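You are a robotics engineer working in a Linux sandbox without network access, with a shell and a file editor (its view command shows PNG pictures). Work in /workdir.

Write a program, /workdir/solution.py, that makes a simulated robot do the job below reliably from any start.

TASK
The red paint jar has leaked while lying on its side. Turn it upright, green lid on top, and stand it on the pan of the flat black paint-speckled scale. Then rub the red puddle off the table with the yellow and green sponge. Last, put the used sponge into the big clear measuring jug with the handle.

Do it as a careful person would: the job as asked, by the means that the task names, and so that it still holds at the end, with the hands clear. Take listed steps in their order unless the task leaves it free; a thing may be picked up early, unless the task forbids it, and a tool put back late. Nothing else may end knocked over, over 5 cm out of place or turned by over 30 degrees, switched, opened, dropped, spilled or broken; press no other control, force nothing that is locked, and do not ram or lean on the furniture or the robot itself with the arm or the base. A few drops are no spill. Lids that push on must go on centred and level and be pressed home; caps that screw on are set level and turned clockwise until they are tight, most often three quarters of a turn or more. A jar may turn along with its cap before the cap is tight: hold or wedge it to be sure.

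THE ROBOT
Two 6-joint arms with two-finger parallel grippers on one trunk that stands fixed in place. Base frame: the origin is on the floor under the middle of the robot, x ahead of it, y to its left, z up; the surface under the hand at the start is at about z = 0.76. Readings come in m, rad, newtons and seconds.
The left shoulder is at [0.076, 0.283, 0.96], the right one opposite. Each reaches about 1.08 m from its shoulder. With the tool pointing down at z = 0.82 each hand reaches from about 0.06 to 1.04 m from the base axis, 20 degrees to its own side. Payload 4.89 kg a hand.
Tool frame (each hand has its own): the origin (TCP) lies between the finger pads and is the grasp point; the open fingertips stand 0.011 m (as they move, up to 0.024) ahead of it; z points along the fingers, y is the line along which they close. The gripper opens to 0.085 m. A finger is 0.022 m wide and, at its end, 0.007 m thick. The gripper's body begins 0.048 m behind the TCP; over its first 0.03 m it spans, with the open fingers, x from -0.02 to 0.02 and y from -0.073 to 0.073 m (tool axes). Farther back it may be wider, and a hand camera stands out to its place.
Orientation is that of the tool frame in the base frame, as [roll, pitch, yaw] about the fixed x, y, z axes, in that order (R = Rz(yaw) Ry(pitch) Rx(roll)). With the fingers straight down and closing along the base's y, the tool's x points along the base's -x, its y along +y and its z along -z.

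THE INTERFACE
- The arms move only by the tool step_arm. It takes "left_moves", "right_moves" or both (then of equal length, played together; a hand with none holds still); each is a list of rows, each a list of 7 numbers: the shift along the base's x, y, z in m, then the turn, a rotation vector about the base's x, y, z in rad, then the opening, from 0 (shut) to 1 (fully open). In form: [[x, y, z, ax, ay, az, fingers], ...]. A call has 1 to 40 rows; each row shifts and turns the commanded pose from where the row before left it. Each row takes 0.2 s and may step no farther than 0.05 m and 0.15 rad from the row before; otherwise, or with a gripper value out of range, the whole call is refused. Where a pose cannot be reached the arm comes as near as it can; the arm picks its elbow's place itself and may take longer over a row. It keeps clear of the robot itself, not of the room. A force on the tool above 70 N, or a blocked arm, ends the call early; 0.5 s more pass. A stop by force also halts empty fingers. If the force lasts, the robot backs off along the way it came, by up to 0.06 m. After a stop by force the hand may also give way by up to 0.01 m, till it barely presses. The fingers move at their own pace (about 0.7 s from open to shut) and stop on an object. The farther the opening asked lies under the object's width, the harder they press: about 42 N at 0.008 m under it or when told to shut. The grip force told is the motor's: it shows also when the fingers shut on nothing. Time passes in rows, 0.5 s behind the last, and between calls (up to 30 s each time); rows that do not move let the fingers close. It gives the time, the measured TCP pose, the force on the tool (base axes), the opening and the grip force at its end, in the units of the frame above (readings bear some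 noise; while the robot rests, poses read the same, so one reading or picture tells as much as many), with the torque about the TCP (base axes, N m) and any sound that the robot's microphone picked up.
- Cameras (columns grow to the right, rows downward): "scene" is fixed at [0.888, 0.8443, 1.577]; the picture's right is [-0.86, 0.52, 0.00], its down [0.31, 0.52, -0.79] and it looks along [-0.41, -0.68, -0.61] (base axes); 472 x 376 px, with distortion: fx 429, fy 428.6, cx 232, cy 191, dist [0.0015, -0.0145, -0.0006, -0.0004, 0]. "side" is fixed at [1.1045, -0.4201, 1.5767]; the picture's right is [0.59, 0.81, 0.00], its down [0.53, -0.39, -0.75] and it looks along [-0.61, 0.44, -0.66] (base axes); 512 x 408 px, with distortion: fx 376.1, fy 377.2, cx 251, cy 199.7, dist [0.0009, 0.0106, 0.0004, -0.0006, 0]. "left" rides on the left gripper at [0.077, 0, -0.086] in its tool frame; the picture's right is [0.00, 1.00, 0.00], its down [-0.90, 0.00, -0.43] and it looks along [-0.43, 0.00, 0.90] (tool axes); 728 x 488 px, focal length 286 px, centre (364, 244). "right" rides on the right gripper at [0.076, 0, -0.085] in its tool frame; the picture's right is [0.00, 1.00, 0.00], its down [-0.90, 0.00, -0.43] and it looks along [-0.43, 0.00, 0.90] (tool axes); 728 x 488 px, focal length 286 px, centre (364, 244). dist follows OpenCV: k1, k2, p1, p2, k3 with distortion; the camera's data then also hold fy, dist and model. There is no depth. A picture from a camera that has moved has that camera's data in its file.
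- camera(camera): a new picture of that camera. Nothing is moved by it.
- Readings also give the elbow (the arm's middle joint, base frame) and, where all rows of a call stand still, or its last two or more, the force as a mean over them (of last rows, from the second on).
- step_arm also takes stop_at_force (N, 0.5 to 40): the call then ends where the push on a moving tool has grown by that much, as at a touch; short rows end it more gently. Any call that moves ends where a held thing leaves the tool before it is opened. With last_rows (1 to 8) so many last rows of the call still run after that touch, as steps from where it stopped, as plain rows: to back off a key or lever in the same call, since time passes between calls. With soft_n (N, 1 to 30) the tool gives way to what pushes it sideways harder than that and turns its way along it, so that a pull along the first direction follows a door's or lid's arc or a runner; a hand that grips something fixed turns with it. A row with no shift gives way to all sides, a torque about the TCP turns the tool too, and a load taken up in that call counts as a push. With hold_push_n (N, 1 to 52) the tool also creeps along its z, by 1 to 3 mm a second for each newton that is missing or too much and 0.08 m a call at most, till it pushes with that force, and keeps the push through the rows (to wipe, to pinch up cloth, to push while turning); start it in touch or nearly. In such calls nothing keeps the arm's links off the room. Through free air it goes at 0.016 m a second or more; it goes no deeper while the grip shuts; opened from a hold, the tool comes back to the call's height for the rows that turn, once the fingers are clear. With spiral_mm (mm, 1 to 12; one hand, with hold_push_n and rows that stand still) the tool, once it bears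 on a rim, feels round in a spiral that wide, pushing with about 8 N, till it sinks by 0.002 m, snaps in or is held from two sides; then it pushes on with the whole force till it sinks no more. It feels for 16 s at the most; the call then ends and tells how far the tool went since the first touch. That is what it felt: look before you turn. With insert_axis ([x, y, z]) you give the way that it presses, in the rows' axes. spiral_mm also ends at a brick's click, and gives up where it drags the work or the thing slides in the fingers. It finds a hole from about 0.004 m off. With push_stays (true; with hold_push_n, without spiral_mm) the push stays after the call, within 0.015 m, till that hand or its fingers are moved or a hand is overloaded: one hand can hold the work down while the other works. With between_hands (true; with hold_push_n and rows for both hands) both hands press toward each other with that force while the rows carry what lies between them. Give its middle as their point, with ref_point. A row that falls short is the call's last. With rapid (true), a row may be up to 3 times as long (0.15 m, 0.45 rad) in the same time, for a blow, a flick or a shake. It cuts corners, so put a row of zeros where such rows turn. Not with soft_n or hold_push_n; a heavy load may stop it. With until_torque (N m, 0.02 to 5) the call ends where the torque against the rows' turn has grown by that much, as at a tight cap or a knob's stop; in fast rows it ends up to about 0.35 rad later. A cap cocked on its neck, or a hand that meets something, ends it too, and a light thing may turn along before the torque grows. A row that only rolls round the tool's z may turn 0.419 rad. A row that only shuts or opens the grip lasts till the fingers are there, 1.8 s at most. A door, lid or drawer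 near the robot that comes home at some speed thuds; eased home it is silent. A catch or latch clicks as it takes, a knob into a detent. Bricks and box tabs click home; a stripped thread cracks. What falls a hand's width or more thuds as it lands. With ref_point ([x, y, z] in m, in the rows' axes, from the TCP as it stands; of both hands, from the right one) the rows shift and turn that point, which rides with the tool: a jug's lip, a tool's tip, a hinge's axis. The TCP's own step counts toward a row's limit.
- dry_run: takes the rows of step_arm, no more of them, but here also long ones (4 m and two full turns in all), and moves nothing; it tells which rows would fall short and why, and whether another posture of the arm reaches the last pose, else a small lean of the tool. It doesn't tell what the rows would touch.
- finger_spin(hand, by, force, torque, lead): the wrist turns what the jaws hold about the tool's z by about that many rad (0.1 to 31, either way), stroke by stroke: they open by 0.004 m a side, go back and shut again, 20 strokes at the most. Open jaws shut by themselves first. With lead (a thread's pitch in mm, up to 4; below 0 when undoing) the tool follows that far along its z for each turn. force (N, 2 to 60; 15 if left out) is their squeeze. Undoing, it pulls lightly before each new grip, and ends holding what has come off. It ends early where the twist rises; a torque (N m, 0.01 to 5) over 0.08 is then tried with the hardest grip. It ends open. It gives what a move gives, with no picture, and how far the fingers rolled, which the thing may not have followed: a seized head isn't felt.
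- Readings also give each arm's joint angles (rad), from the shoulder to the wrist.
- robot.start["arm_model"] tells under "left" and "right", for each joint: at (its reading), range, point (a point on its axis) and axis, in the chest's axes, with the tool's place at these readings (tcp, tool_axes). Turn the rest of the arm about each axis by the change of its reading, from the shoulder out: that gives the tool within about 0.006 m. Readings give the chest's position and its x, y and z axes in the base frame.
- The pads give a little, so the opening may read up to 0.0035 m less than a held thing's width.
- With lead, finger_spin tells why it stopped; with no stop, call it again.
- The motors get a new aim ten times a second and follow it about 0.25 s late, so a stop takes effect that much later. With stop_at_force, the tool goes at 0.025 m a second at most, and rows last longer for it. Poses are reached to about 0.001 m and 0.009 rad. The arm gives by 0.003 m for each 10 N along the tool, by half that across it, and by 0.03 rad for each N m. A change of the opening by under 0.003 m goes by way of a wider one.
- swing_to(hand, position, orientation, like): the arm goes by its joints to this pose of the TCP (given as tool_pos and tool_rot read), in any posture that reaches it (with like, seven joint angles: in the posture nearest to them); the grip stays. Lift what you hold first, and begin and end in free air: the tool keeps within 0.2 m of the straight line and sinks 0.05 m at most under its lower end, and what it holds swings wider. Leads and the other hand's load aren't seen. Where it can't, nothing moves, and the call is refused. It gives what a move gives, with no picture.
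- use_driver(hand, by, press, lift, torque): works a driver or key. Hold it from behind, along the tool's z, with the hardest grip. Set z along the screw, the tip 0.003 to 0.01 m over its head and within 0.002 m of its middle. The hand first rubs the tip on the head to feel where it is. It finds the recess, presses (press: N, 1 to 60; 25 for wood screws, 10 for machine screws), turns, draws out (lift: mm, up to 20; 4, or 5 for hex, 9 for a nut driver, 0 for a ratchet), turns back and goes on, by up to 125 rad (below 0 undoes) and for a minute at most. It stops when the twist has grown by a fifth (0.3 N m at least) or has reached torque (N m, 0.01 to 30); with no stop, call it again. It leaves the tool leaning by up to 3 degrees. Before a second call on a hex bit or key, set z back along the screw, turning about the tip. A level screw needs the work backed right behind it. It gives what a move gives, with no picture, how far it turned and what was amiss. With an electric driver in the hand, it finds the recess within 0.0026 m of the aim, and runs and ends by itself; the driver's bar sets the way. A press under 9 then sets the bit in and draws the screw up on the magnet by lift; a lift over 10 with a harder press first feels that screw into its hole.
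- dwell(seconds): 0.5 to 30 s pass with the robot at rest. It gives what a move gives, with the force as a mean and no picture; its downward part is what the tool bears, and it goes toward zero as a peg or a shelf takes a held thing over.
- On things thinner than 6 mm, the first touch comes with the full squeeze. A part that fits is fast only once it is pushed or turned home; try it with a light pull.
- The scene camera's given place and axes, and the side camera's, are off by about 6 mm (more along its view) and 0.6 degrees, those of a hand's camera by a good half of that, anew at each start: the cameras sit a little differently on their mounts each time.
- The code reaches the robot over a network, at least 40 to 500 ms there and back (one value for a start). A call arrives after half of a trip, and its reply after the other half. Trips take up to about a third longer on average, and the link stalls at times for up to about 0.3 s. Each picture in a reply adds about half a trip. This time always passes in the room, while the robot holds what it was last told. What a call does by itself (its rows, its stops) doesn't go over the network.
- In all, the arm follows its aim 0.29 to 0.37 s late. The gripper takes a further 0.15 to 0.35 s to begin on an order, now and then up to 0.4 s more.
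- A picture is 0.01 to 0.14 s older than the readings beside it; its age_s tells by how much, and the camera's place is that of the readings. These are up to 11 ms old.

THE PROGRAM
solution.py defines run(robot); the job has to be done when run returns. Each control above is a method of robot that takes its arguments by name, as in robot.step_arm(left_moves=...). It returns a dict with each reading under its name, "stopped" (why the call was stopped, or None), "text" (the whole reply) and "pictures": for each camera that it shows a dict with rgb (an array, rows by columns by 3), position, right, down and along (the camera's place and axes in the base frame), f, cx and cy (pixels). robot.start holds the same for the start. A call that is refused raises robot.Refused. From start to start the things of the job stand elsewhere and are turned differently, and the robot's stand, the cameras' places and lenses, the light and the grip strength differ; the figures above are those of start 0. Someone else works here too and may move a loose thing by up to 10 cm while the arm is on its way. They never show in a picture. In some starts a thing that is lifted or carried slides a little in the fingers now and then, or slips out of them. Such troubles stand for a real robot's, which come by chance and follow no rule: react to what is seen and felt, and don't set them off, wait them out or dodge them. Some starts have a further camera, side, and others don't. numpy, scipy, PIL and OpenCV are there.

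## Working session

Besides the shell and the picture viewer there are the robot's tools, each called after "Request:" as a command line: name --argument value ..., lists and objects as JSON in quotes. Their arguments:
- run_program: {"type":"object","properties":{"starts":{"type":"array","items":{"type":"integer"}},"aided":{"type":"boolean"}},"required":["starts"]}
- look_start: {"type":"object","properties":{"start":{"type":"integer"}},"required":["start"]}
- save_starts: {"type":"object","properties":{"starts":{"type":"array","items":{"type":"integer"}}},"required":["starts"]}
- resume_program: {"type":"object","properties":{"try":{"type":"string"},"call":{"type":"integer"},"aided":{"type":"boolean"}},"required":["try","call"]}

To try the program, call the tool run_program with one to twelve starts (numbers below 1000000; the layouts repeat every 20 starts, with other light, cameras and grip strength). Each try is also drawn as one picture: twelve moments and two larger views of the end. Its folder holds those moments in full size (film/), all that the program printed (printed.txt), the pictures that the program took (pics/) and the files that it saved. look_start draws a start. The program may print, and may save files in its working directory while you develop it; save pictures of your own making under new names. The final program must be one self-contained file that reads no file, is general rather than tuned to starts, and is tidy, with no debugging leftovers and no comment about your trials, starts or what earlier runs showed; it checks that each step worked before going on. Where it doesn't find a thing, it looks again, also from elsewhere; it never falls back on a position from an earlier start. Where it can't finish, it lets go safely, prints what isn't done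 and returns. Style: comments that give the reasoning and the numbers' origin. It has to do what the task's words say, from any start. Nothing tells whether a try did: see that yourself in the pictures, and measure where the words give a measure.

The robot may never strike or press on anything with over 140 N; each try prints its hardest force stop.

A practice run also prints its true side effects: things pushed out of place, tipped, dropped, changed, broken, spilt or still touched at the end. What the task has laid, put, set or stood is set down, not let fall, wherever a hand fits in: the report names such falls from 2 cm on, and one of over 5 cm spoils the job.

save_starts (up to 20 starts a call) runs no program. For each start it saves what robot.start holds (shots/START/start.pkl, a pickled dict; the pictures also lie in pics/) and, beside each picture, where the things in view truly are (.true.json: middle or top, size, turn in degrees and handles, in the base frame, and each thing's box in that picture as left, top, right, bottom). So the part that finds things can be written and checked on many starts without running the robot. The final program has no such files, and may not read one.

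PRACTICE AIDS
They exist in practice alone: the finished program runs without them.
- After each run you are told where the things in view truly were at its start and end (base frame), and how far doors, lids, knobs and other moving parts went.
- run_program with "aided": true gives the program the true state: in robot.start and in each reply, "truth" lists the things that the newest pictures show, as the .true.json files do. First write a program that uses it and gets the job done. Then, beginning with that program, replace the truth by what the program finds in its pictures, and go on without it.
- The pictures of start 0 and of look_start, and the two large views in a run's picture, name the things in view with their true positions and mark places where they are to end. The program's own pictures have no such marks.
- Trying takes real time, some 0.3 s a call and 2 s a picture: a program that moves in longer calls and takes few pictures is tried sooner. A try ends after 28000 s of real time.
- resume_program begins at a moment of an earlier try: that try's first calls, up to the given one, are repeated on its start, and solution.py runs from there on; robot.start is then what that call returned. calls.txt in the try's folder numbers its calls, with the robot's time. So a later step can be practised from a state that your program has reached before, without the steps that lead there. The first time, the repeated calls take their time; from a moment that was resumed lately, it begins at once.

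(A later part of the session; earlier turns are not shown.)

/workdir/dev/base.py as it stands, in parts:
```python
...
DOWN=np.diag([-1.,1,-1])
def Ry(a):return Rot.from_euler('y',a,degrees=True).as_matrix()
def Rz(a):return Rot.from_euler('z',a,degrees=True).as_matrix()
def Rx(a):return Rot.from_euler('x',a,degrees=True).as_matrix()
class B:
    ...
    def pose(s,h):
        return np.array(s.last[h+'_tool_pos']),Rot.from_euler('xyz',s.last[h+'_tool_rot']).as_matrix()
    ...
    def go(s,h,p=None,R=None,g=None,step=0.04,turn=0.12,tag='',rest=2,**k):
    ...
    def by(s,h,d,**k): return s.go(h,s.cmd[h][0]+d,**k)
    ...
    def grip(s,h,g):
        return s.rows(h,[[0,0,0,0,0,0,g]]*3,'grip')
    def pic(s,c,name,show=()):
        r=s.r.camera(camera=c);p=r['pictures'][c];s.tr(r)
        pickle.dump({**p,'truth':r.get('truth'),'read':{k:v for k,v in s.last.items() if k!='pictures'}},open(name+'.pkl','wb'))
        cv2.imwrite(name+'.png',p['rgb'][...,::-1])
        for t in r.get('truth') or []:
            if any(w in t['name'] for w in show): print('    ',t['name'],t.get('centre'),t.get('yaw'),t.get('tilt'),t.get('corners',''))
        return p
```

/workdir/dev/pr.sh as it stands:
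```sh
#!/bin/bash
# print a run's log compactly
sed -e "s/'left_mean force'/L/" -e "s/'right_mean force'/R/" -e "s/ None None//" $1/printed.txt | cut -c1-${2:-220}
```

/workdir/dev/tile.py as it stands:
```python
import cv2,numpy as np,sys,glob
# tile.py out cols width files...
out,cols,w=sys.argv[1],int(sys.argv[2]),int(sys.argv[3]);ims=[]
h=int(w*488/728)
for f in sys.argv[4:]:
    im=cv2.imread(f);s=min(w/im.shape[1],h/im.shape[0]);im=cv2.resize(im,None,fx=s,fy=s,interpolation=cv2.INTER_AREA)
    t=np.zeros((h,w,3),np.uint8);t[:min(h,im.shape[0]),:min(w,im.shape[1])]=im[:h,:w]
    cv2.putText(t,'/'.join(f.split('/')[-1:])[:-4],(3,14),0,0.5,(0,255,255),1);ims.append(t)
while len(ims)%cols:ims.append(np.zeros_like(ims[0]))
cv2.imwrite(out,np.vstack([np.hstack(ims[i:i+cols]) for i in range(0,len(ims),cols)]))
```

View /workdir/dev/v.png

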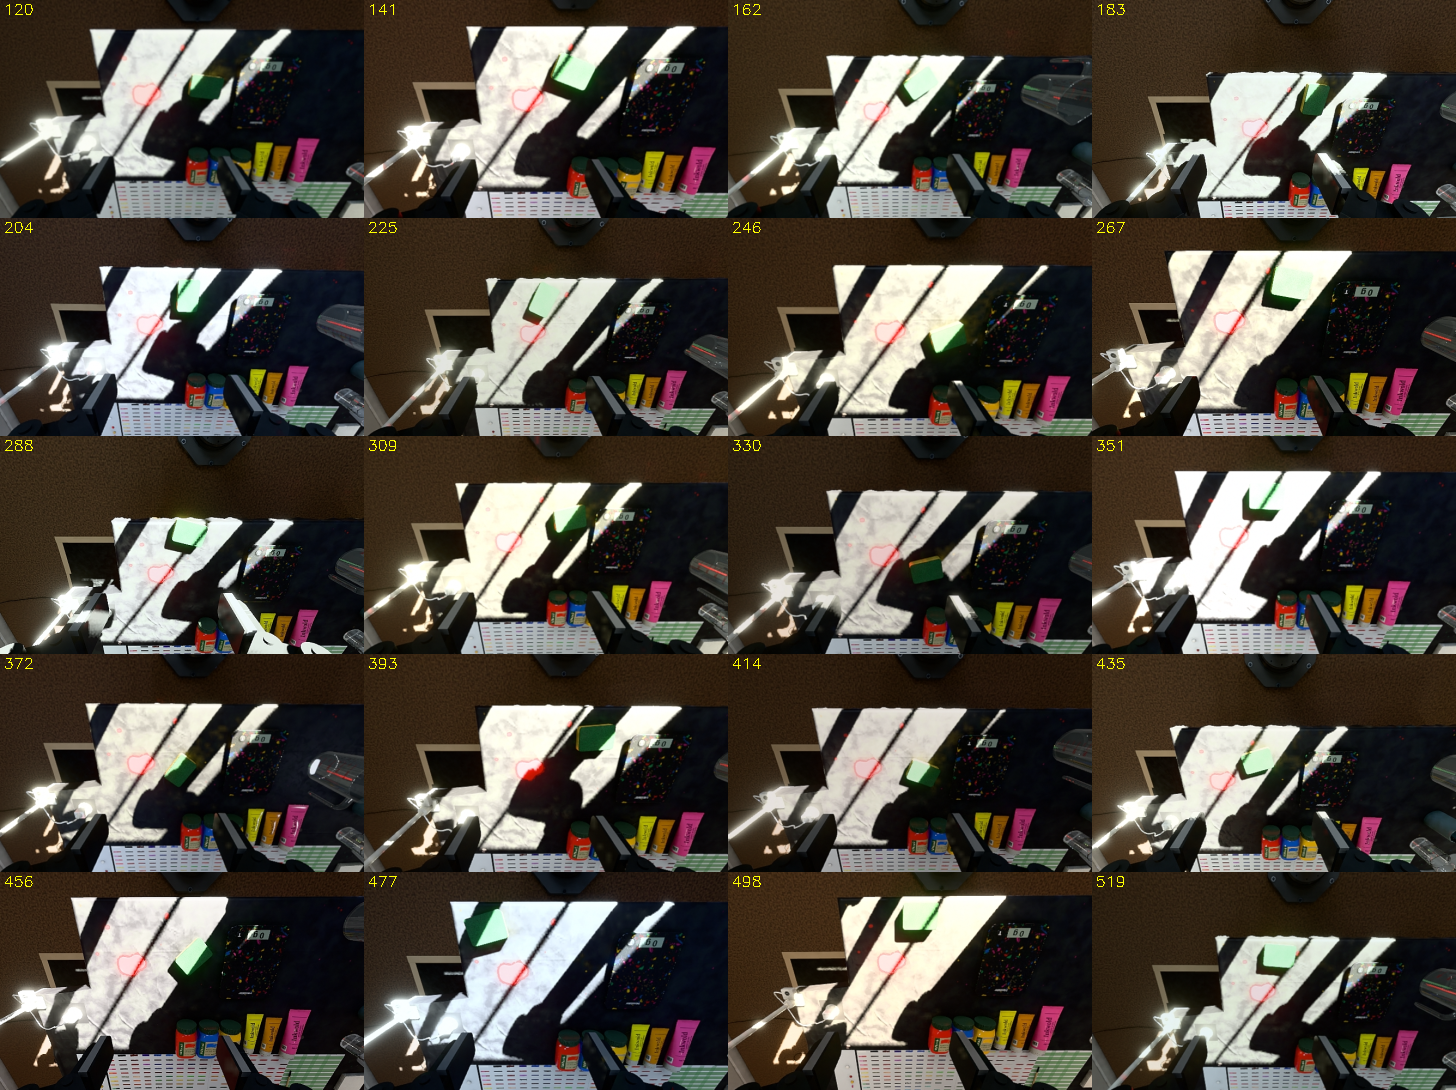

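```bash
cd /workdir; cat > dev/aided.py <<'E'
def unit(a): return np.array([np.cos(np.radians(a)),np.sin(np.radians(a)),0])
def look(b,h,pt,d,yaw=0,tilt=0,name='x',show=(),side=0):
    R=Rz(yaw)@Ry(-tilt)@Rx(side)@DOWN
    b.go(h,np.array(pt)-d*R[:,2],R,rest=3,tag=name);return b.pic(h,name,show)
def lost(r): return r['stopped'] and 'left the tool' in r['stopped']
def run(robot):
    b=B(robot);h='right';L='left'
    r=robot.dry_run(right_moves=[[0.2,0,0,0,0,0,1],[0.6,0,0,0,0,0,1]]);print(r)
    b.go(L,[0.5,0.42,1.15],DOWN);
    look(b,h,[0.62,-0.15,0.76],0.34,0,0,'r0',('red','sponge','pan','jug'))
    look(b,h,[0.68,0.0,0.76],0.28,60,15,'r1')
    look(b,h,[0.66,0.0,0.76],0.28,-60,-15,'r2')
    look(b,h,[0.72,-0.02,0.76],0.26,0,20,'r3',('red','sponge','pan','jug'))
    b.go(h,[0.5,-0.3,1.1],DOWN)
    look(b,L,[0.66,0.16,0.76],0.32,-60,15,'l1')
    look(b,L,[0.64,0.16,0.76],0.32,60,-15,'l2')
    look(b,L,[0.72,0.2,0.76],0.34,0,20,'l3')
    look(b,L,[0.58,0.40,0.76],0.36,0,0,'l0',('red','sponge','pan','jug'))
    c=np.array(b.T['red paint jar']['centre'])
    look(b,h,c,0.16,0,10,'j0',('red',))
    c=np.array(b.T['red paint jar']['centre']);yaw=b.T['red paint jar']['yaw']-90
    look(b,h,c,0.08,yaw,15,'j1',('red',))
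    c=np.array(b.T['red paint jar']['centre']);yaw=b.T['red paint jar']['yaw']-90
    v=unit(yaw+90);u=unit(yaw);Z=np.array([0,0,1.])
    R=Rz(yaw)@Ry(-20)@DOWN;g=c+0.002*u
    b.go(h,g-0.007*v+0.055*Z,R,step=0.015)
    b.go(h,g-0.007*v+0.037*Z,R,step=0.005,tag='groove')
    b.go(h,g-0.025*v+0.035*Z,R,step=0.004,tag='push1')
    b.go(h,g-0.060*v+0.022*Z,R,step=0.005,tag='push2');b.pic(h,'j2',('red','blue'))
    g=g-0.0545*v+0.012*Z-0.004*u
    b.go(h,g,Rz(yaw)@Ry(-45)@DOWN,step=0.005,turn=0.08,tag='tilt')
    b.grip(h,0)
    pan=np.array(b.T['paint scale pan']['top'])
    ok=True
    for p,R,k in [(g+0.02*Z,Rz(yaw)@Ry(-45)@DOWN,0.007),(g-0.08*u+0.065*Z,Rz(yaw)@DOWN,0.015),(g-0.14*u+0.065*Z,Rz(-70)@DOWN,0.015),([pan[0],pan[1]-0.1,0.865],Rz(-70)@Ry(45)@DOWN,0.02),([pan[0],pan[1]-0.011,0.86],None,0.02)]:
        if lost(b.go(h,p,R,step=k,tag='carry')):ok=False;break
    b.pic(h,'j3',('red','blue','pan'))
    if ok:
        b.by(h,[0,0,-0.035],step=0.002,stop_at_force=4,tag='down');b.go(h)
    b.grip(h,1)
    b.by(h,-0.12*b.cmd[h][1][:,2],step=0.015);b.pic(h,'j4',('red','blue','pan'))
    b.by(h,[0,-0.05,0.05])
    pud=pan+[-0.0164,-0.37,-0.018]
    look(b,h,pud,0.22,0,0,'p0',('sponge',))
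    for i,d in enumerate((0.2,0.10)):
        S=b.T['sponge'];c=np.array(S['centre']);k=np.array(S['corners'])[:,:2]
        e=[k[1]-k[0],k[2]-k[1]];e.sort(key=np.linalg.norm);yaw=np.degrees(np.arctan2(e[1][1],e[1][0]));yaw=(yaw+90)%180-90
        look(b,h,c,d,yaw if i else 0,0,'s%d'%i,('sponge',))
    S=b.T['sponge'];c=np.array(S['centre'])
    b.go(h,[c[0],c[1],0.790],step=0.015)
    b.grip(h,0.45)
    if lost(b.by(h,[0,0,0.04],step=0.01,tag='lift')): b.pic(h,'lost',('sponge',));return
    b.pic(h,'s2',('sponge',))
    if lost(b.go(h,[pud[0],pud[1],0.81],DOWN,step=0.02)): b.pic(h,'lost',('sponge',));return
    b.by(h,[0,0,-0.03],step=0.002,stop_at_force=3,tag='touch');g=b.g[h]
    rows=[[0,0.0125,0,0,0,0,g]]*5+([[0,-0.025,0,0,0,0,g]]*5+[[0,0.025,0,0,0,0,g]]*5)*3
    for i in range(2):
        r=b.rows(h,rows if i==0 else rows[5:],hold_push_n=7,tag='wipe')
    b.cmd[h]=b.pose(h)
    if lost(b.by(h,[0,0,0.05],tag='lift')): b.pic(h,'lost',('sponge',));return
    look(b,h,pud+[0.07,0,0],0.14,0,0,'p1',('sponge',))
    RR=Rx(45)@Rz(90)@DOWN;RL=Rx(-45)@DOWN
    if lost(b.go(h,[pan[0]-0.03,pan[1]-0.26,0.86],RR,tag='offer')): b.pic(h,'lost',('sponge',));return
    b.pic(h,'h0',('sponge',))
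    c=np.array(b.T['sponge']['centre']);end=c-0.045*RL[:,2]
    b.go(L,end-0.25*RL[:,2],RL,g=0.75);b.go(L,end-0.10*RL[:,2]);b.pic(L,'h1',('sponge',))
    b.go(L,end-0.001*RL[:,2],RL,step=0.01)
    b.grip(L,0.12);b.grip(h,0.9)
    b.by(h,-0.10*RR[:,2],step=0.015);b.pic(h,'h2',('sponge',))
    if lost(b.go(L,[end[0],end[1]+0.08,1.04],DOWN)): b.pic(L,'lost',('sponge',));return
    def jug():
        t=b.T['measuring jug'];return np.array(t['centre'])-0.0145*unit(t['yaw'])
    j=jug()
    if lost(b.go(L,[j[0]+0.03,j[1]-0.10,1.06],DOWN,rest=3)): b.pic(L,'lost',('sponge',));return
    b.pic(L,'g0',('jug','sponge'));j=jug()
    if lost(b.go(L,[j[0],j[1],1.02],DOWN,rest=3)): b.pic(L,'lost',('sponge',));return
    b.pic(L,'g1',('jug','sponge'));j=jug()
    b.go(L,[j[0],j[1],1.02],DOWN)
    b.go(L,[j[0],j[1],0.90],DOWN,step=0.015)
    b.go(L,[j[0],j[1],0.873],DOWN,step=0.003,stop_at_force=2.5,tag='in');b.pic(L,'g2',('jug','sponge'))
    b.grip(L,0.43)
    b.by(L,[0,0,0.02],step=0.004);b.grip(L,0.55)
    b.go(L,[j[0],j[1],1.02],DOWN,step=0.015);b.grip(L,1);b.pic(L,'g3',('jug','sponge'))
E
cat dev/base.py dev/aided.py > solution.py
```

```text
(no output)
```

Request:
run_program --starts '[1,2,3]' --aided true

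```text
start 1: the program ran to its end; ended at 165 s after 84 calls; force stops 0; side effects: none; picture: runs/007_start1/film.png
truly, at the start (base frame, m): red paint jar middle [0.863, -0.089, 0.796], turned 90.0 degrees; paint scale pan top [0.618, 0.1, 0.778], turned -90.0 degrees; sponge middle [0.523, -0.152, 0.776]; measuring jug middle [0.615, 0.383, 0.832], turned -14.0 degrees; paint scale middle [0.6, 0.1, 0.769], turned -90.0 degrees; paint scale tare button middle [0.514, 0.045, 0.779], slid to -0.0 (shut 0.0, open 0.002); paint jar lid middle [0.807, -0.089, 0.796], turned 90.0 degrees
truly, at the end (base frame, m): red paint jar middle [0.611, 0.106, 0.841], turned 18.0 degrees; paint scale pan top [0.618, 0.1, 0.778], turned -90.0 degrees; sponge middle [0.603, 0.386, 0.811]; measuring jug middle [0.615, 0.383, 0.832], turned -14.0 degrees; narrow flat brush middle [0.746, 0.548, 0.865], turned -40.0 degrees; wide flat brush middle [0.755, 0.597, 0.865], turned -160.0 degrees; detail brush middle [0.794, 0.565, 0.865], turned 80.0 degrees; paint jar lid middle [0.611, 0.106, 0.896], turned 18.0 degrees; paint scale tare button middle [0.514, 0.045, 0.779], slid to -0.0 (shut 0.0, open 0.002); brush pot middle [0.765, 0.57, 0.807], turned 90.0 degrees; paint jar lid middle [0.809, -0.011, 0.796], turned 90.0 degrees; lamp adapter middle [0.774, -0.492, 0.782], turned 90.0 degrees; paint scale middle [0.6, 0.1, 0.769], turned -90.0 degrees; magenta paint tube middle [0.852, 0.315, 0.777], turned -92.0 degrees; blue paint jar middle [0.864, -0.011, 0.796], turned 90.0 degrees; paint jar lid middle [0.81, 0.065, 0.796], turned 90.0 degrees
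truly, parts that move: paint scale tare button slides from 0 (shut) to 2 (open) mm: -0 at the start, -0 to -0 on the way, -0 at the end; lemon tube lid turns from 0 (shut) to 150 (open) degrees: -0 at the start, -0 to -0 on the way, -0 at the end; ochre tube lid turns from 0 (shut) to 150 (open) degrees: -0 at the start, -0 to -0 on the way, -0 at the end; magenta tube lid turns from 0 (shut) to 150 (open) degrees: 0 at the start, 0 to 0 on the way, 0 at the end; clamp lamp key slides from 0 (shut) to 2 (open) mm: -0 at the start, -0 to -0 on the way, -0 at the end
.022]]
     measuring jug [0.615, 0.383, 0.832] -14.0 0 
 t 146.3 l [0.6019 0.3853 1.0219] err [ 1.  -1.2  1.9] [-0.1 -0.3  0.2] F [-0.3, -0.9, 0.4] T [0.04, -0.01, -0.02] w 0.0149 13.4  {'left_mean force': [-0.36, 0.48, -0.46], 'right_mean force': [-0.06, 0.07, 0.07]}
     sponge [0.601, 0.385, 0.974] None None [[0.57, 0.4, 0.98], [0.57, 0.37, 0.941], [0.633, 0.37, 0.941], [0.633, 0.4, 0.982]]
     measuring jug [0.615, 0.383, 0.832] -14.0 0 
 t 147.9 l [0.6019 0.3853 1.0219] err [ 1.  -1.2  1.9] [-0.1 -0.3  0.2] F [0.6, 0.2, 0.6] T [0.03, -0.01, 0.02] w 0.0149 13.1  {'left_mean force': [0.12, 0.14, -0.14], 'right_mean force': [0.05, 0.0, -0.16]}
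 t 150.7 l [0.6034 0.387  0.899 ] err [ 2.5  0.5 -1. ] [-0.1 -0.3  0.1] F [-0.6, -0.2, -0.2] T [-0.01, 0.0, 0.02] w 0.0149 13.4  {'left_mean force': [0.33, -0.09, -0.24], 'right_mean force': [-0.13, -0.18, 0.01]}
in t 153.8 l [0.6028 0.3867 0.8724] err [ 1.9  0.2 -0.6] [-0.1 -0.3  0.1] F [0.3, 0.4, -0.6] T [-0.04, -0.01, -0.01] w 0.0149 13.2  {'left_mean force': [0.25, -0.22, -0.13], 'right_mean force': [0.33, 0.22, 0.04]}
     sponge [0.602, 0.386, 0.825] None None [[0.571, 0.402, 0.831], [0.57, 0.371, 0.791], [0.634, 0.371, 0.792], [0.634, 0.401, 0.832]]
     measuring jug [0.615, 0.383, 0.832] -14.0 0 
grip t 155.8 l [0.6029 0.3867 0.8725] err [ 2.   0.2 -0.5] [0.1 0.2 0.1] F [0.3, -0.8, 0.8] T [-0.03, -0.04, 0.0] w 0.0368 0.0  {'left_mean force': [0.11, -0.02, -0.03], 'right_mean force': [-0.06, 0.0, -0.03]}
 t 158.2 l [0.6029 0.3874 0.8917] err [ 2.   0.9 -1.3] [0.1 0.2 0.1] F [0.2, 0.1, 0.1] T [-0.01, -0.03, 0.02] w 0.0368 0.0  {'left_mean force': [-0.02, 0.01, 0.21], 'right_mean force': [0.22, -0.03, -0.02]}
grip t 159.9 l [0.6029 0.3874 0.8916] err [ 2.   0.9 -1.4] [0.1 0.2 0.1] F [-1.1, 0.2, 0.3] T [0.04, 0.03, -0.03] w 0.0465 0.0  {'left_mean force': [-0.04, 0.15, 0.04], 'right_mean force': [0.12, -0.12, -0.15]}
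 t 162.9 l [0.6028 0.3869 1.019 ] err [ 1.9  0.4 -1. ] [0.1 0.2 0.1] F [0.7, -0.7, 0.0] T [0.02, -0.01, 0.03] w 0.0465 0.1  {'left_mean force': [-0.01, -0.07, -0.04], 'right_mean force': [0.15, 0.02, 0.07]}
grip t 164.9 l [0.6028 0.387  1.0198] err [ 1.9  0.5 -0.2] [0.1 0.2 0.1] F [0.8, -0.1, 0.5] T [0.02, 0.0, 0.03] w 0.0852 0.0  {'left_mean force': [-0.11, -0.17, -0.07], 'right_mean force': [-0.1, 0.09, -0.08]}
     sponge [0.603, 0.386, 0.811] None None [[0.571, 0.402, 0.777], [0.571, 0.37, 0.845], [0.634, 0.37, 0.844], [0.634, 0.402, 0.779]]
     measuring jug [0.615, 0.383, 0.832] -14.0 0

start 2: the program ran to its end; ended at 165 s after 84 calls; force stops 0; side effects: sponge is still touched; picture: runs/007_start2/film.png
truly, at the start (base frame, m): red paint jar middle [0.863, -0.139, 0.796], turned 90.0 degrees; paint scale pan top [0.618, 0.05, 0.778], turned -90.0 degrees; sponge middle [0.498, -0.169, 0.776]; measuring jug middle [0.509, 0.233, 0.832], turned -172.0 degrees; paint scale tare button middle [0.514, -0.005, 0.779], slid to -0.0 (shut 0.0, open 0.002)
truly, at the end (base frame, m): red paint jar middle [0.611, 0.055, 0.841], turned 20.0 degrees; paint scale pan top [0.618, 0.05, 0.778], turned -90.0 degrees; sponge middle [0.523, 0.21, 0.967]; measuring jug middle [0.509, 0.233, 0.832], turned -171.0 degrees; paint jar lid middle [0.611, 0.055, 0.896], turned 20.0 degrees; paint scale middle [0.6, 0.05, 0.769], turned -90.0 degrees; paint scale tare button middle [0.514, -0.005, 0.779], slid to -0.0 (shut 0.0, open 0.002); paint jar lid middle [0.809, -0.061, 0.796], turned 90.0 degrees; lamp adapter middle [0.774, -0.542, 0.782], turned 90.0 degrees; narrow flat brush middle [0.746, 0.498, 0.865], turned -40.0 degrees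; blue paint jar middle [0.864, -0.061, 0.796], turned 90.0 degrees; paint jar lid middle [0.81, 0.015, 0.796], turned 90.0 degrees; wide flat brush middle [0.755, 0.547, 0.865], turned -160.0 degrees; detail brush middle [0.794, 0.515, 0.865], turned 80.0 degrees; magenta paint tube middle [0.852, 0.265, 0.777], turned -92.0 degrees; yellow paint jar middle [0.865, 0.015, 0.796], turned 90.0 degrees
truly, parts that move: paint scale tare button slides from 0 (shut) to 2 (open) mm: -0 at the start, -0 to -0 on the way, -0 at the end; lemon tube lid turns from 0 (shut) to 150 (open) degrees: -0 at the start, -0 to -0 on the way, -0 at the end; magenta tube lid turns from 0 (shut) to 150 (open) degrees: 0 at the start, 0 to 0 on the way, 0 at the end; ochre tube lid turns from 0 (shut) to 150 (open) degrees: -0 at the start, -0 to -0 on the way, -0 at the end; clamp lamp key slides from 0 (shut) to 2 (open) mm: -0 at the start, -0 to -0 on the way, -0 at the end
119, 0.979], [0.586, 0.149, 1.02]]
     measuring jug [0.509, 0.233, 0.832] -172.0 0 
 t 146.4 l [0.5232 0.2342 1.0204] err [-0.2 -0.8  0.4] [0.2 0.1 0.1] F [0.3, -0.4, 0.0] T [-0.02, -0.03, 0.01] w 0.0153 12.7  {'left_mean force': [0.23, 0.61, -0.25], 'right_mean force': [-0.14, -0.33, -0.04]}
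     sponge [0.523, 0.234, 0.973] None None [[0.491, 0.249, 0.979], [0.491, 0.219, 0.94], [0.554, 0.219, 0.939], [0.554, 0.249, 0.98]]
     measuring jug [0.509, 0.233, 0.832] -172.0 0 
 t 148.0 l [0.5232 0.2342 1.0204] err [-0.2 -0.8  0.4] [0.2 0.1 0.1] F [0.3, -0.1, 0.5] T [0.0, 0.02, 0.0] w 0.0153 12.4  {'left_mean force': [-0.03, -0.01, -0.02], 'right_mean force': [-0.12, 0.33, -0.01]}
 t 150.8 l [0.5238 0.2351 0.901 ] err [0.4 0.1 1. ] [0.2 0.1 0.1] F [0.2, 0.7, 0.7] T [-0.01, 0.01, 0.03] w 0.0153 12.1  {'left_mean force': [0.26, -0.07, -0.48], 'right_mean force': [0.3, -0.1, 0.03]}
in t 154.0 l [0.5239 0.235  0.8729] err [ 0.5 -0.  -0.1] [0.2 0.1 0.1] F [-0.2, -0.3, -0.8] T [0.03, 0.01, 0.01] w 0.0153 12.0  {'left_mean force': [0.1, 0.39, -0.29], 'right_mean force': [0.15, 0.45, 0.14]}
     sponge [0.524, 0.235, 0.825] None None [[0.492, 0.25, 0.831], [0.492, 0.219, 0.792], [0.555, 0.22, 0.791], [0.555, 0.25, 0.833]]
     measuring jug [0.509, 0.233, 0.832] -172.0 0 
grip t 156.1 l [0.5239 0.235  0.8729] err [ 0.5 -0.  -0.1] [0.2 0.1 0.1] F [-0.3, 0.9, 0.1] T [-0.01, -0.02, -0.04] w 0.0364 0.0  {'left_mean force': [0.11, 0.0, 0.16], 'right_mean force': [0.1, 0.12, 0.09]}
 t 158.5 l [0.5238 0.2353 0.8933] err [0.4 0.3 0.3] [0.2 0.1 0.1] F [0.2, -0.1, -0.4] T [0.0, -0.03, 0.02] w 0.0364 0.1  {'left_mean force': [0.17, 0.16, -0.03], 'right_mean force': [-0.06, 0.05, -0.08]}
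grip t 160.3 l [0.5238 0.2353 0.8932] err [0.4 0.3 0.2] [0.2 0.1 0.1] F [-1.0, 0.7, -0.5] T [0.02, 0.0, 0.0] w 0.0473 0.2  {'left_mean force': [0.13, 0.19, -0.08], 'right_mean force': [-0.2, -0.1, 0.06]}
 t 163.3 l [0.5233 0.2345 1.0208] err [-0.1 -0.5  0.8] [0.2 0.1 0.1] F [-0.7, 0.1, -0.2] T [0.02, -0.02, 0.0] w 0.0473 0.0  {'left_mean force': [-0.15, 0.12, 0.22], 'right_mean force': [-0.06, 0.21, 0.08]}
grip t 165.1 l [0.5233 0.2345 1.0208] err [-0.1 -0.5  0.8] [0.3 0.1 0.1] F [0.1, 0.8, -0.3] T [0.02, 0.0, 0.01] w 0.0853 0.0  {'left_mean force': [-0.22, 0.06, -0.11], 'right_mean force': [-0.05, 0.07, 0.1]}
     sponge [0.523, 0.211, 0.967] None None [[0.491, 0.227, 0.935], [0.491, 0.194, 1.0], [0.555, 0.194, 1.001], [0.554, 0.227, 0.934]]
     measuring jug [0.509, 0.233, 0.832] -171.0 0

start 3: the program ran to its end; ended at 180 s after 84 calls; force stops 0; side effects: none; picture: runs/007_start3/film.png
truly, at the start (base frame, m): red paint jar middle [0.913, -0.089, 0.796], turned 90.0 degrees; paint scale pan top [0.668, 0.1, 0.778], turned -90.0 degrees; sponge middle [0.543, -0.079, 0.776]; measuring jug middle [0.55, 0.405, 0.832], turned -174.0 degrees
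truly, at the end (base frame, m): red paint jar middle [0.662, 0.104, 0.841], turned 21.0 degrees; paint scale pan top [0.668, 0.1, 0.778], turned -90.0 degrees; sponge middle [0.564, 0.406, 0.811]; measuring jug middle [0.55, 0.405, 0.832], turned -174.0 degrees; narrow flat brush middle [0.796, 0.548, 0.865], turned -40.0 degrees; paint scale tare button middle [0.564, 0.045, 0.779], slid to -0.0 (shut 0.0, open 0.002); paint jar lid middle [0.859, -0.011, 0.796], turned 90.0 degrees; paint jar lid middle [0.662, 0.104, 0.896], turned 21.0 degrees; wide flat brush middle [0.805, 0.597, 0.865], turned -160.0 degrees; lamp adapter middle [0.824, -0.492, 0.782], turned 90.0 degrees; detail brush middle [0.844, 0.565, 0.865], turned 80.0 degrees; paint scale middle [0.65, 0.1, 0.769], turned -90.0 degrees; brush pot middle [0.815, 0.57, 0.807], turned 90.0 degrees; blue paint jar middle [0.914, -0.011, 0.796], turned 90.0 degrees; paint jar lid middle [0.86, 0.065, 0.796], turned 90.0 degrees; yellow paint jar middle [0.915, 0.065, 0.796], turned 90.0 degrees
truly, parts that move: paint scale tare button slides from 0 (shut) to 2 (open) mm: -0 at the start, -0 to -0 on the way, -0 at the end; lemon tube lid turns from 0 (shut) to 150 (open) degrees: -0 at the start, -0 to -0 on the way, -0 at the end; ochre tube lid turns from 0 (shut) to 150 (open) degrees: -0 at the start, -0 to -0 on the way, -0 at the end; clamp lamp key slides from 0 (shut) to 2 (open) mm: -0 at the start, -0 to -0 on the way, -0 at the end
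ng jug [0.55, 0.405, 0.832] -174.0 0 
 t 159.2 l [0.5633 0.4081 1.0188] err [-1.1  1.6 -1.2] [-0.   0.1 -0. ] F [-0.9, -0.4, -0.4] T [0.0, -0.04, -0.04] w 0.0127 18.1  {'left_mean force': [-0.2, 0.64, -0.27], 'right_mean force': [-0.16, -0.05, 0.01]}
     sponge [0.566, 0.407, 0.973] None None [[0.534, 0.421, 0.978], [0.536, 0.39, 0.939], [0.599, 0.393, 0.941], [0.597, 0.424, 0.98]]
     measuring jug [0.55, 0.405, 0.832] -174.0 0 
 t 161.1 l [0.5634 0.4081 1.0188] err [-1.   1.6 -1.2] [-0.   0.1 -0. ] F [0.0, -0.4, -0.8] T [0.01, -0.01, -0.02] w 0.0127 17.0  {'left_mean force': [0.02, 0.11, 0.03], 'right_mean force': [-0.05, 0.02, 0.13]}
 t 164.0 l [0.5631 0.4071 0.8992] err [-1.3  0.6 -0.8] [-0.   0.1  0.1] F [0.5, -0.2, -0.1] T [-0.04, 0.01, -0.04] w 0.0127 16.9  {'left_mean force': [0.2, 0.15, -0.26], 'right_mean force': [0.22, -0.1, 0.29]}
in t 167.3 l [0.5638 0.407  0.8724] err [-0.6  0.5 -0.6] [-0.   0.1  0.1] F [0.3, -0.9, 0.3] T [-0.01, 0.01, 0.01] w 0.0127 17.3  {'left_mean force': [-0.18, -0.11, -0.02], 'right_mean force': [0.12, 0.29, -0.03]}
     sponge [0.567, 0.406, 0.826] None None [[0.534, 0.42, 0.832], [0.536, 0.389, 0.792], [0.599, 0.392, 0.794], [0.597, 0.423, 0.834]]
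     measuring jug [0.55, 0.405, 0.832] -174.0 0 
grip t 169.9 l [0.5638 0.407  0.8726] err [-0.6  0.5 -0.4] [-0.   0.1  0.1] F [0.1, -0.8, 0.5] T [-0.01, 0.0, 0.0] w 0.0368 0.0  {'left_mean force': [-0.22, 0.1, 0.11], 'right_mean force': [0.02, 0.13, -0.06]}
 t 172.4 l [0.5646 0.4064 0.8917] err [ 0.2 -0.1 -1.3] [-0.   0.1  0.1] F [-0.4, 0.2, 0.2] T [-0.02, -0.01, 0.01] w 0.0368 0.1  {'left_mean force': [-0.04, -0.06, -0.04], 'right_mean force': [0.01, -0.24, 0.21]}
grip t 174.6 l [0.5646 0.4064 0.8917] err [ 0.2 -0.1 -1.3] [-0.   0.1  0.1] F [0.6, -0.8, -0.6] T [-0.01, 0.0, 0.01] w 0.0468 0.1  {'left_mean force': [0.01, -0.1, -0.04], 'right_mean force': [0.16, -0.14, -0.01]}
 t 177.7 l [0.5633 0.4073 1.018 ] err [-1.1  0.8 -2. ] [-0.   0.1  0.1] F [0.3, 0.2, -0.2] T [0.02, 0.02, 0.0] w 0.0468 0.2  {'left_mean force': [-0.12, -0.08, 0.38], 'right_mean force': [0.09, -0.12, 0.23]}
grip t 179.8 l [0.5634 0.4073 1.0179] err [-1.   0.8 -2.1] [-0.   0.1  0.1] F [0.3, -0.4, 0.2] T [0.0, 0.0, -0.01] w 0.0854 0.1  {'left_mean force': [-0.07, 0.1, -0.08], 'right_mean force': [-0.05, -0.09, 0.07]}
     sponge [0.564, 0.406, 0.811] None None [[0.532, 0.419, 0.777], [0.534, 0.388, 0.845], [0.597, 0.392, 0.844], [0.595, 0.423, 0.779]]
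     measuring jug [0.55, 0.405, 0.832] -174.0 0
```

```bash
cd /workdir; head -c 900 runs/007_start1/printed.txt; echo; for s in 1 2 3; do echo == $s; dev/pr.sh runs/007_start$s 175 | grep -E '^(groove|push|tilt|down|wipe|touch|lift)|left the|short|reach' ; done; dev/pr.sh runs/007_start2 175 | grep -A14 '^offer'; python3 dev/tile.py dev/v.png 3 485 runs/007_start2/{h1,h2,g1,g2,g3}.png runs/007_start1/g3.png
```

```text
{'stopped': None, 'text': 'right hand would fall short: row 2 (row 2: joint 3 at its end (1 is at the shoulder); short by 0.457 m and 0.0 rad; no clear posture reaches the last pose from here)', 'right hand would fall short': 'row 2 (row 2: joint 3 at its end (1 is at the shoulder); short by 0.457 m and 0.0 rad; no clear posture reaches the last pose from here)', 'truth': [{'name': 'red paint jar', 'centre': [0.863, -0.089, 0.796], 'size': [0.074, 0.072, 0.126], 'yaw': 90.0, 'tilt': 90, 'foot_top_z': [0.76, 0.832]}, {'name': 'paint scale pan', 'top': [0.618, 0.1, 0.778], 'size': [0.146, 0.14], 'yaw': -90.0}, {'name': 'sponge', 'centre': [0.523, -0.152, 0.776], 'corners': [[0.48, -0.184, 0.763], [0.536, -0.204, 0.763], [0.566, -0.12, 0.777], [0.51, -0.1, 0.763]], 'top_z': 0.792}, {'name': 'measuring jug', 'centre': [0.615, 0.383, 0.832], 'size': [0.173, 0.12, 0.145], 'yaw': -14.0, 'tilt':
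== 1
{'stopped': None, 'text': 'right hand would fall short: row 2 (row 2: joint 3 at its end (1 is at the shoulder); short by 0.457 m and 0.0 rad; no clear posture reaches the las
groove t 44.9 r [ 0.8637 -0.0955  0.8325] err [-1.3  0.5 -0.5] [ 0.   0.2 -0.1] F [-0.2, -0.5, -0.8] T [0.01, 0.05, -0.01] w 0.0854 0.1  {L: [-0.2, 0.09, -0.25], R: [0.01, 0.0
push1 t 47.0 r [ 0.8647 -0.1125  0.8327] err [-0.3  1.5  1.7] [ 0.4  0.1 -0.2] F [-0.1, 2.1, 3.9] T [0.23, 0.04, 0.01] w 0.0854 0.4  {L: [-0.06, 0.09, -0.35], R: [-0.51, 2.56,
push2 t 49.8 r [ 0.8643 -0.1466  0.8229] err [-0.7  2.4  4.9] [ 0.7 -0.2 -0.1] F [0.0, 3.7, 8.6] T [0.4, -0.08, 0.01] w 0.0856 0.4  {L: [0.42, 0.14, -0.15], R: [0.62, 3.59, 8.
tilt t 52.4 r [ 0.8607 -0.143   0.8091] err [-0.3  0.5  1.1] [-0.1  0.1  0.1] F [-0.6, 0.6, -0.7] T [-0.01, -0.04, -0.01] w 0.0854 0.0  {L: [0.04, -0.13, -0.16], R: [-0.37, -0
down t 69.2 r [0.6171 0.0889 0.8582] err [0. 0. 0.] [0. 0. 0.] F [0.3, -0.9, -3.6] T [-0.02, 0.02, -0.02] w 0.0731 20.6 stopped in row 3 (right hand): the force on the tool ch
lift t 93.8 r [ 0.5224 -0.1512  0.8303] err [-0.6  0.8  0.3] [-0.   0.3  0. ] F [-0.1, 0.0, 0.5] T [0.05, -0.02, 0.01] w 0.0408 6.8  {L: [-0.34, 0.43, -0.09], R: [-0.02, -0.18
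touch t 100.1 r [ 0.6014 -0.2691  0.7976] err [0. 0. 0.] [0. 0. 0.] F [-0.1, 0.2, 2.0] T [0.02, 0.02, 0.0] w 0.0414 7.8 stopped in row 10 (right hand): the force on the tool c
wipe t 107.8 r [ 0.6015 -0.2066  0.7907] err [ 0.1 -0.  -6.9] [-0.3 -0.2  0.1] F [-0.5, -3.0, 6.1] T [-0.13, -0.01, 0.01] w 0.042 9.1  
wipe t 114.6 r [ 0.6019 -0.207   0.7904] err [ 0.5 -0.4 -7.2] [-0.3 -0.2  0.1] F [-0.4, -4.1, 7.2] T [-0.11, 0.01, 0.03] w 0.042 8.7  
lift t 116.1 r [ 0.5995 -0.2061  0.8367] err [-2.4  0.9 -3.7] [ 0.3  0.1 -0. ] F [-0.4, 0.1, 0.2] T [-0.02, -0.02, -0.05] w 0.0409 7.2  {L: [-0.16, -0.08, -0.16], R: [-0.28, 0
== 2
{'stopped': None, 'text': 'right hand would fall short: row 2 (row 2: joint 3 at its end (1 is at the shoulder); short by 0.472 m and 0.0 rad; no clear posture reaches the las
groove t 44.6 r [ 0.8642 -0.1456  0.8336] err [-0.8  0.4  0.6] [ 0.1  0.1 -0.1] F [1.1, -0.8, -0.3] T [0.01, 0.02, 0.0] w 0.0854 0.1  {L: [-0.14, 0.18, 0.11], R: [0.23, 0.12, 
push1 t 46.8 r [ 0.8643 -0.1628  0.8337] err [-0.7  1.2  2.7] [ 0.5  0.  -0. ] F [-0.8, 1.7, 2.8] T [0.17, 0.02, 0.02] w 0.0854 0.2  {L: [0.11, 0.05, -0.09], R: [-0.14, 2.25, 
push2 t 49.6 r [ 0.8654 -0.1968  0.8277] err [0.4 2.2 9.7] [ 1.5 -0.2  0.1] F [-1.3, 5.4, 15.9] T [0.74, 0.11, 0.02] w 0.0856 0.3  {L: [-0.08, 0.15, -0.28], R: [-0.58, 4.77, 1
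tilt t 52.1 r [ 0.8599 -0.1933  0.8088] err [-1.1  0.2  0.8] [0.1 0.  0.1] F [0.6, -0.3, -0.1] T [-0.01, 0.03, -0.03] w 0.0853 0.0  {L: [0.01, 0.34, 0.09], R: [0.17, -0.11, 0.
down t 69.6 r [0.6174 0.039  0.8631] err [0. 0. 0.] [0. 0. 0.] F [-0.9, 0.1, -2.9] T [0.03, -0.12, 0.03] w 0.0737 17.0 stopped in row 3 (right hand): the force on the tool cha
lift t 94.8 r [ 0.4972 -0.1697  0.8297] err [-0.8 -0.7 -0.3] [-0.1 -0.3  0.2] F [0.0, 0.7, 0.0] T [0.02, 0.0, -0.02] w 0.0406 7.3  {L: [0.07, 0.24, -0.21], R: [-0.06, -0.12, 0
touch t 100.8 r [ 0.602  -0.3202  0.7972] err [0. 0. 0.] [0. 0. 0.] F [-0.3, 0.4, 2.7] T [0.02, 0.02, -0.03] w 0.0406 7.8 stopped in row 10 (right hand): the force on the tool
wipe t 108.6 r [ 0.6025 -0.2594  0.7902] err [ 0.5 -1.7 -7. ] [-0.2 -0.1 -0. ] F [0.7, -3.3, 7.0] T [-0.08, -0.01, -0.02] w 0.0415 8.7  
wipe t 115.4 r [ 0.6026 -0.2592  0.7899] err [ 0.6 -1.5 -7.3] [-0.2 -0.1 -0. ] F [-0.7, -3.7, 6.5] T [-0.11, 0.0, -0.02] w 0.0415 8.6  
lift t 117.0 r [ 0.6016 -0.2581  0.8374] err [-1.   1.1 -2.5] [0.3 0.1 0. ] F [0.4, 0.1, -0.4] T [-0.01, -0.01, -0.01] w 0.0405 6.9  {L: [0.12, -0.01, -0.16], R: [-0.5, -0.3, 
== 3
{'stopped': None, 'text': 'right hand would fall short: row 2 (row 2: joint 3 at its end (1 is at the shoulder); short by 0.455 m and 0.0 rad; no clear posture reaches the las
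groove t 48.9 r [ 0.9143 -0.0946  0.8331] err [-0.7  1.4  0.1] [ 0.   0.1 -0.1] F [0.2, 0.4, -0.4] T [0.03, -0.04, 0.02] w 0.085 0.1  {L: [0.12, -0.01, 0.05], R: [0.07, 0.29, 
push1 t 51.2 r [ 0.9146 -0.1131  0.8329] err [-0.4  0.9  1.9] [ 0.3  0.1 -0.1] F [-0.3, 0.9, 4.0] T [0.16, 0.03, 0.0] w 0.085 0.8  {L: [0.15, 0.28, -0.23], R: [-0.28, 1.48, 2.
push2 t 54.2 r [ 0.9148 -0.1468  0.8265] err [-0.2  2.2  8.5] [ 1.1 -0.1  0. ] F [-1.5, 3.4, 11.3] T [0.51, 0.11, 0.01] w 0.0871 3.3  {L: [-0.23, -0.06, 0.19], R: [-1.45, 3.53
tilt t 57.1 r [ 0.9101 -0.1433  0.8087] err [-0.9  0.2  0.7] [-0.1  0.1  0.1] F [-0.5, -1.5, -0.1] T [-0.03, 0.04, 0.0] w 0.0851 0.2  {L: [0.26, 0.06, -0.14], R: [-0.36, -1.46
down t 75.1 r [0.6666 0.0894 0.8638] err [0. 0. 0.] [0. 0. 0.] F [0.2, -0.6, -4.0] T [-0.02, 0.0, -0.02] w 0.0736 32.9 stopped in row 3 (right hand): the force on the tool cha
lift t 102.5 r [ 0.5438 -0.079   0.8307] err [0.8 0.  0.7] [-0.   0.1  0.2] F [0.3, 0.2, 0.1] T [0.01, 0.03, -0.01] w 0.0392 6.5  {L: [0.05, -0.09, -0.19], R: [0.13, 0.01, -0.
touch t 109.4 r [ 0.6525 -0.27    0.7965] err [0. 0. 0.] [0. 0. 0.] F [0.5, 0.6, 2.0] T [-0.03, 0.0, 0.01] w 0.0398 8.3 stopped in row 10 (right hand): the force on the tool c
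wipe t 117.3 r [ 0.6529 -0.2084  0.7893] err [ 0.4 -0.9 -7.2] [-0.3  0.1  0.1] F [-0.3, -3.0, 6.3] T [-0.15, -0.05, 0.01] w 0.0399 9.6  
wipe t 124.2 r [ 0.6533 -0.2085  0.7893] err [ 0.8 -1.  -7.2] [-0.3  0.1  0.1] F [0.5, -3.6, 7.6] T [-0.14, 0.05, 0.0] w 0.0399 9.4  
lift t 125.9 r [ 0.6535 -0.2068  0.8365] err [ 0.2  1.7 -2.8] [0.3 0.4 0. ] F [0.1, -0.6, -0.7] T [0.0, 0.02, 0.0] w 0.0392 7.3  {L: [0.1, -0.01, -0.19], R: [-0.22, 0.14, 0.05
offer t 123.4 r [ 0.5875 -0.2088  0.8562] err [-0.5  1.2 -3.8] [-0.1  0.1  0. ] F [-1.1, 0.2, -0.3] T [0.0, 0.0, 0.03] w 0.0404 6.9  {L: [0.14, 0.09, -0.01], R: [-0.16, 0.59, 
     sponge [0.587, -0.193, 0.84] [[0.556, -0.154, 0.861], [0.558, -0.233, 0.819], [0.616, -0.233, 0.82], [0.619, -0.153, 0.861]]
 t 126.7 l [0.5881 0.0159 1.0488] err [1.1 0.3 0.2] [ 0.2  0.1 -0.3] F [0.1, 0.4, 0.1] T [-0.02, -0.02, 0.0] w 0.0642 0.1  {L: [0.11, -1.14, 0.29], R: [0.08, 0.27, 0.02]}
 t 128.7 l [ 0.5873 -0.0902  0.9435] err [0.3 0.3 1. ] [ 0.1 -0.1  0.1] F [0.2, -0.3, -0.3] T [0.01, 0.0, 0.02] w 0.0642 0.0  {L: [0.26, -0.54, 0.26], R: [0.06, 0.12, -0.11]}
     sponge [0.587, -0.193, 0.84] [[0.556, -0.154, 0.861], [0.558, -0.234, 0.819], [0.616, -0.234, 0.82], [0.619, -0.153, 0.861]]
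 t 132.1 l [ 0.5877 -0.1599  0.8731] err [0.7 0.6 0.6] [ 0.1 -0.1  0.1] F [0.1, -0.3, 0.9] T [0.02, -0.05, -0.01] w 0.0642 0.1  {L: [0.15, -0.22, -0.03], R: [-0.19, 0.19, -0.0
grip t 134.3 l [ 0.5874 -0.1597  0.8737] err [0.4 0.8 1.2] [ 0.2 -0.1  0.1] F [0.4, 2.1, 0.3] T [0.0, 0.02, 0.0] w 0.0153 12.6  {L: [0.16, 1.06, 0.19], R: [-0.08, -0.89, -0.5]
grip t 136.3 r [ 0.5873 -0.2093  0.8561] err [-0.7  0.7 -3.9] [ 0.2 -0.   0.1] F [0.5, -0.6, -0.4] T [-0.02, 0.01, 0.01] w 0.0769 0.0  {L: [0.05, 0.27, 0.12], R: [0.12, -0.22,
 t 138.9 r [ 0.5865 -0.2797  0.927 ] err [-1.5  1.  -3.7] [ 0.2 -0.   0.1] F [0.1, -0.1, -0.5] T [-0.03, 0.07, 0.0] w 0.0769 0.1  {L: [-0.19, 0.06, -0.03], R: [0.03, -0.46, 0.
     sponge [0.587, -0.194, 0.84] [[0.556, -0.153, 0.862], [0.557, -0.235, 0.817], [0.617, -0.235, 0.818], [0.617, -0.154, 0.863]]
 t 141.6 l [ 0.5871 -0.0814  1.0412] err [ 0.1 -0.2  1.2] [0.2 0.1 0.1] F [-0.3, 0.2, 0.3] T [0.0, 0.02, -0.01] w 0.0153 12.3  {L: [-0.36, 0.7, 0.24], R: [0.27, 0.0, 0.14]}
 t 144.2 l [0.555  0.1342 1.0601] err [ 1.6 -0.8  0.1] [0.2 0.1 0.1] F [0.3, -0.6, -0.9] T [-0.01, 0.02, 0.01] w 0.0153 12.5  {L: [-0.22, 0.47, -0.27], R: [-0.13, -0.1, -0.02]
     sponge [0.554, 0.134, 1.013] [[0.523, 0.149, 1.019], [0.523, 0.119, 0.98], [0.586, 0.119, 0.979], [0.586, 0.149, 1.02]]
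     measuring jug [0.509, 0.233, 0.832] -172.0 0 
 t 146.4 l [0.5232 0.2342 1.0204] err [-0.2 -0.8  0.4] [0.2 0.1 0.1] F [0.3, -0.4, 0.0] T [-0.02, -0.03, 0.01] w 0.0153 12.7  {L: [0.23, 0.61, -0.25], R: [-0.14, -0.33, -0.04]
```

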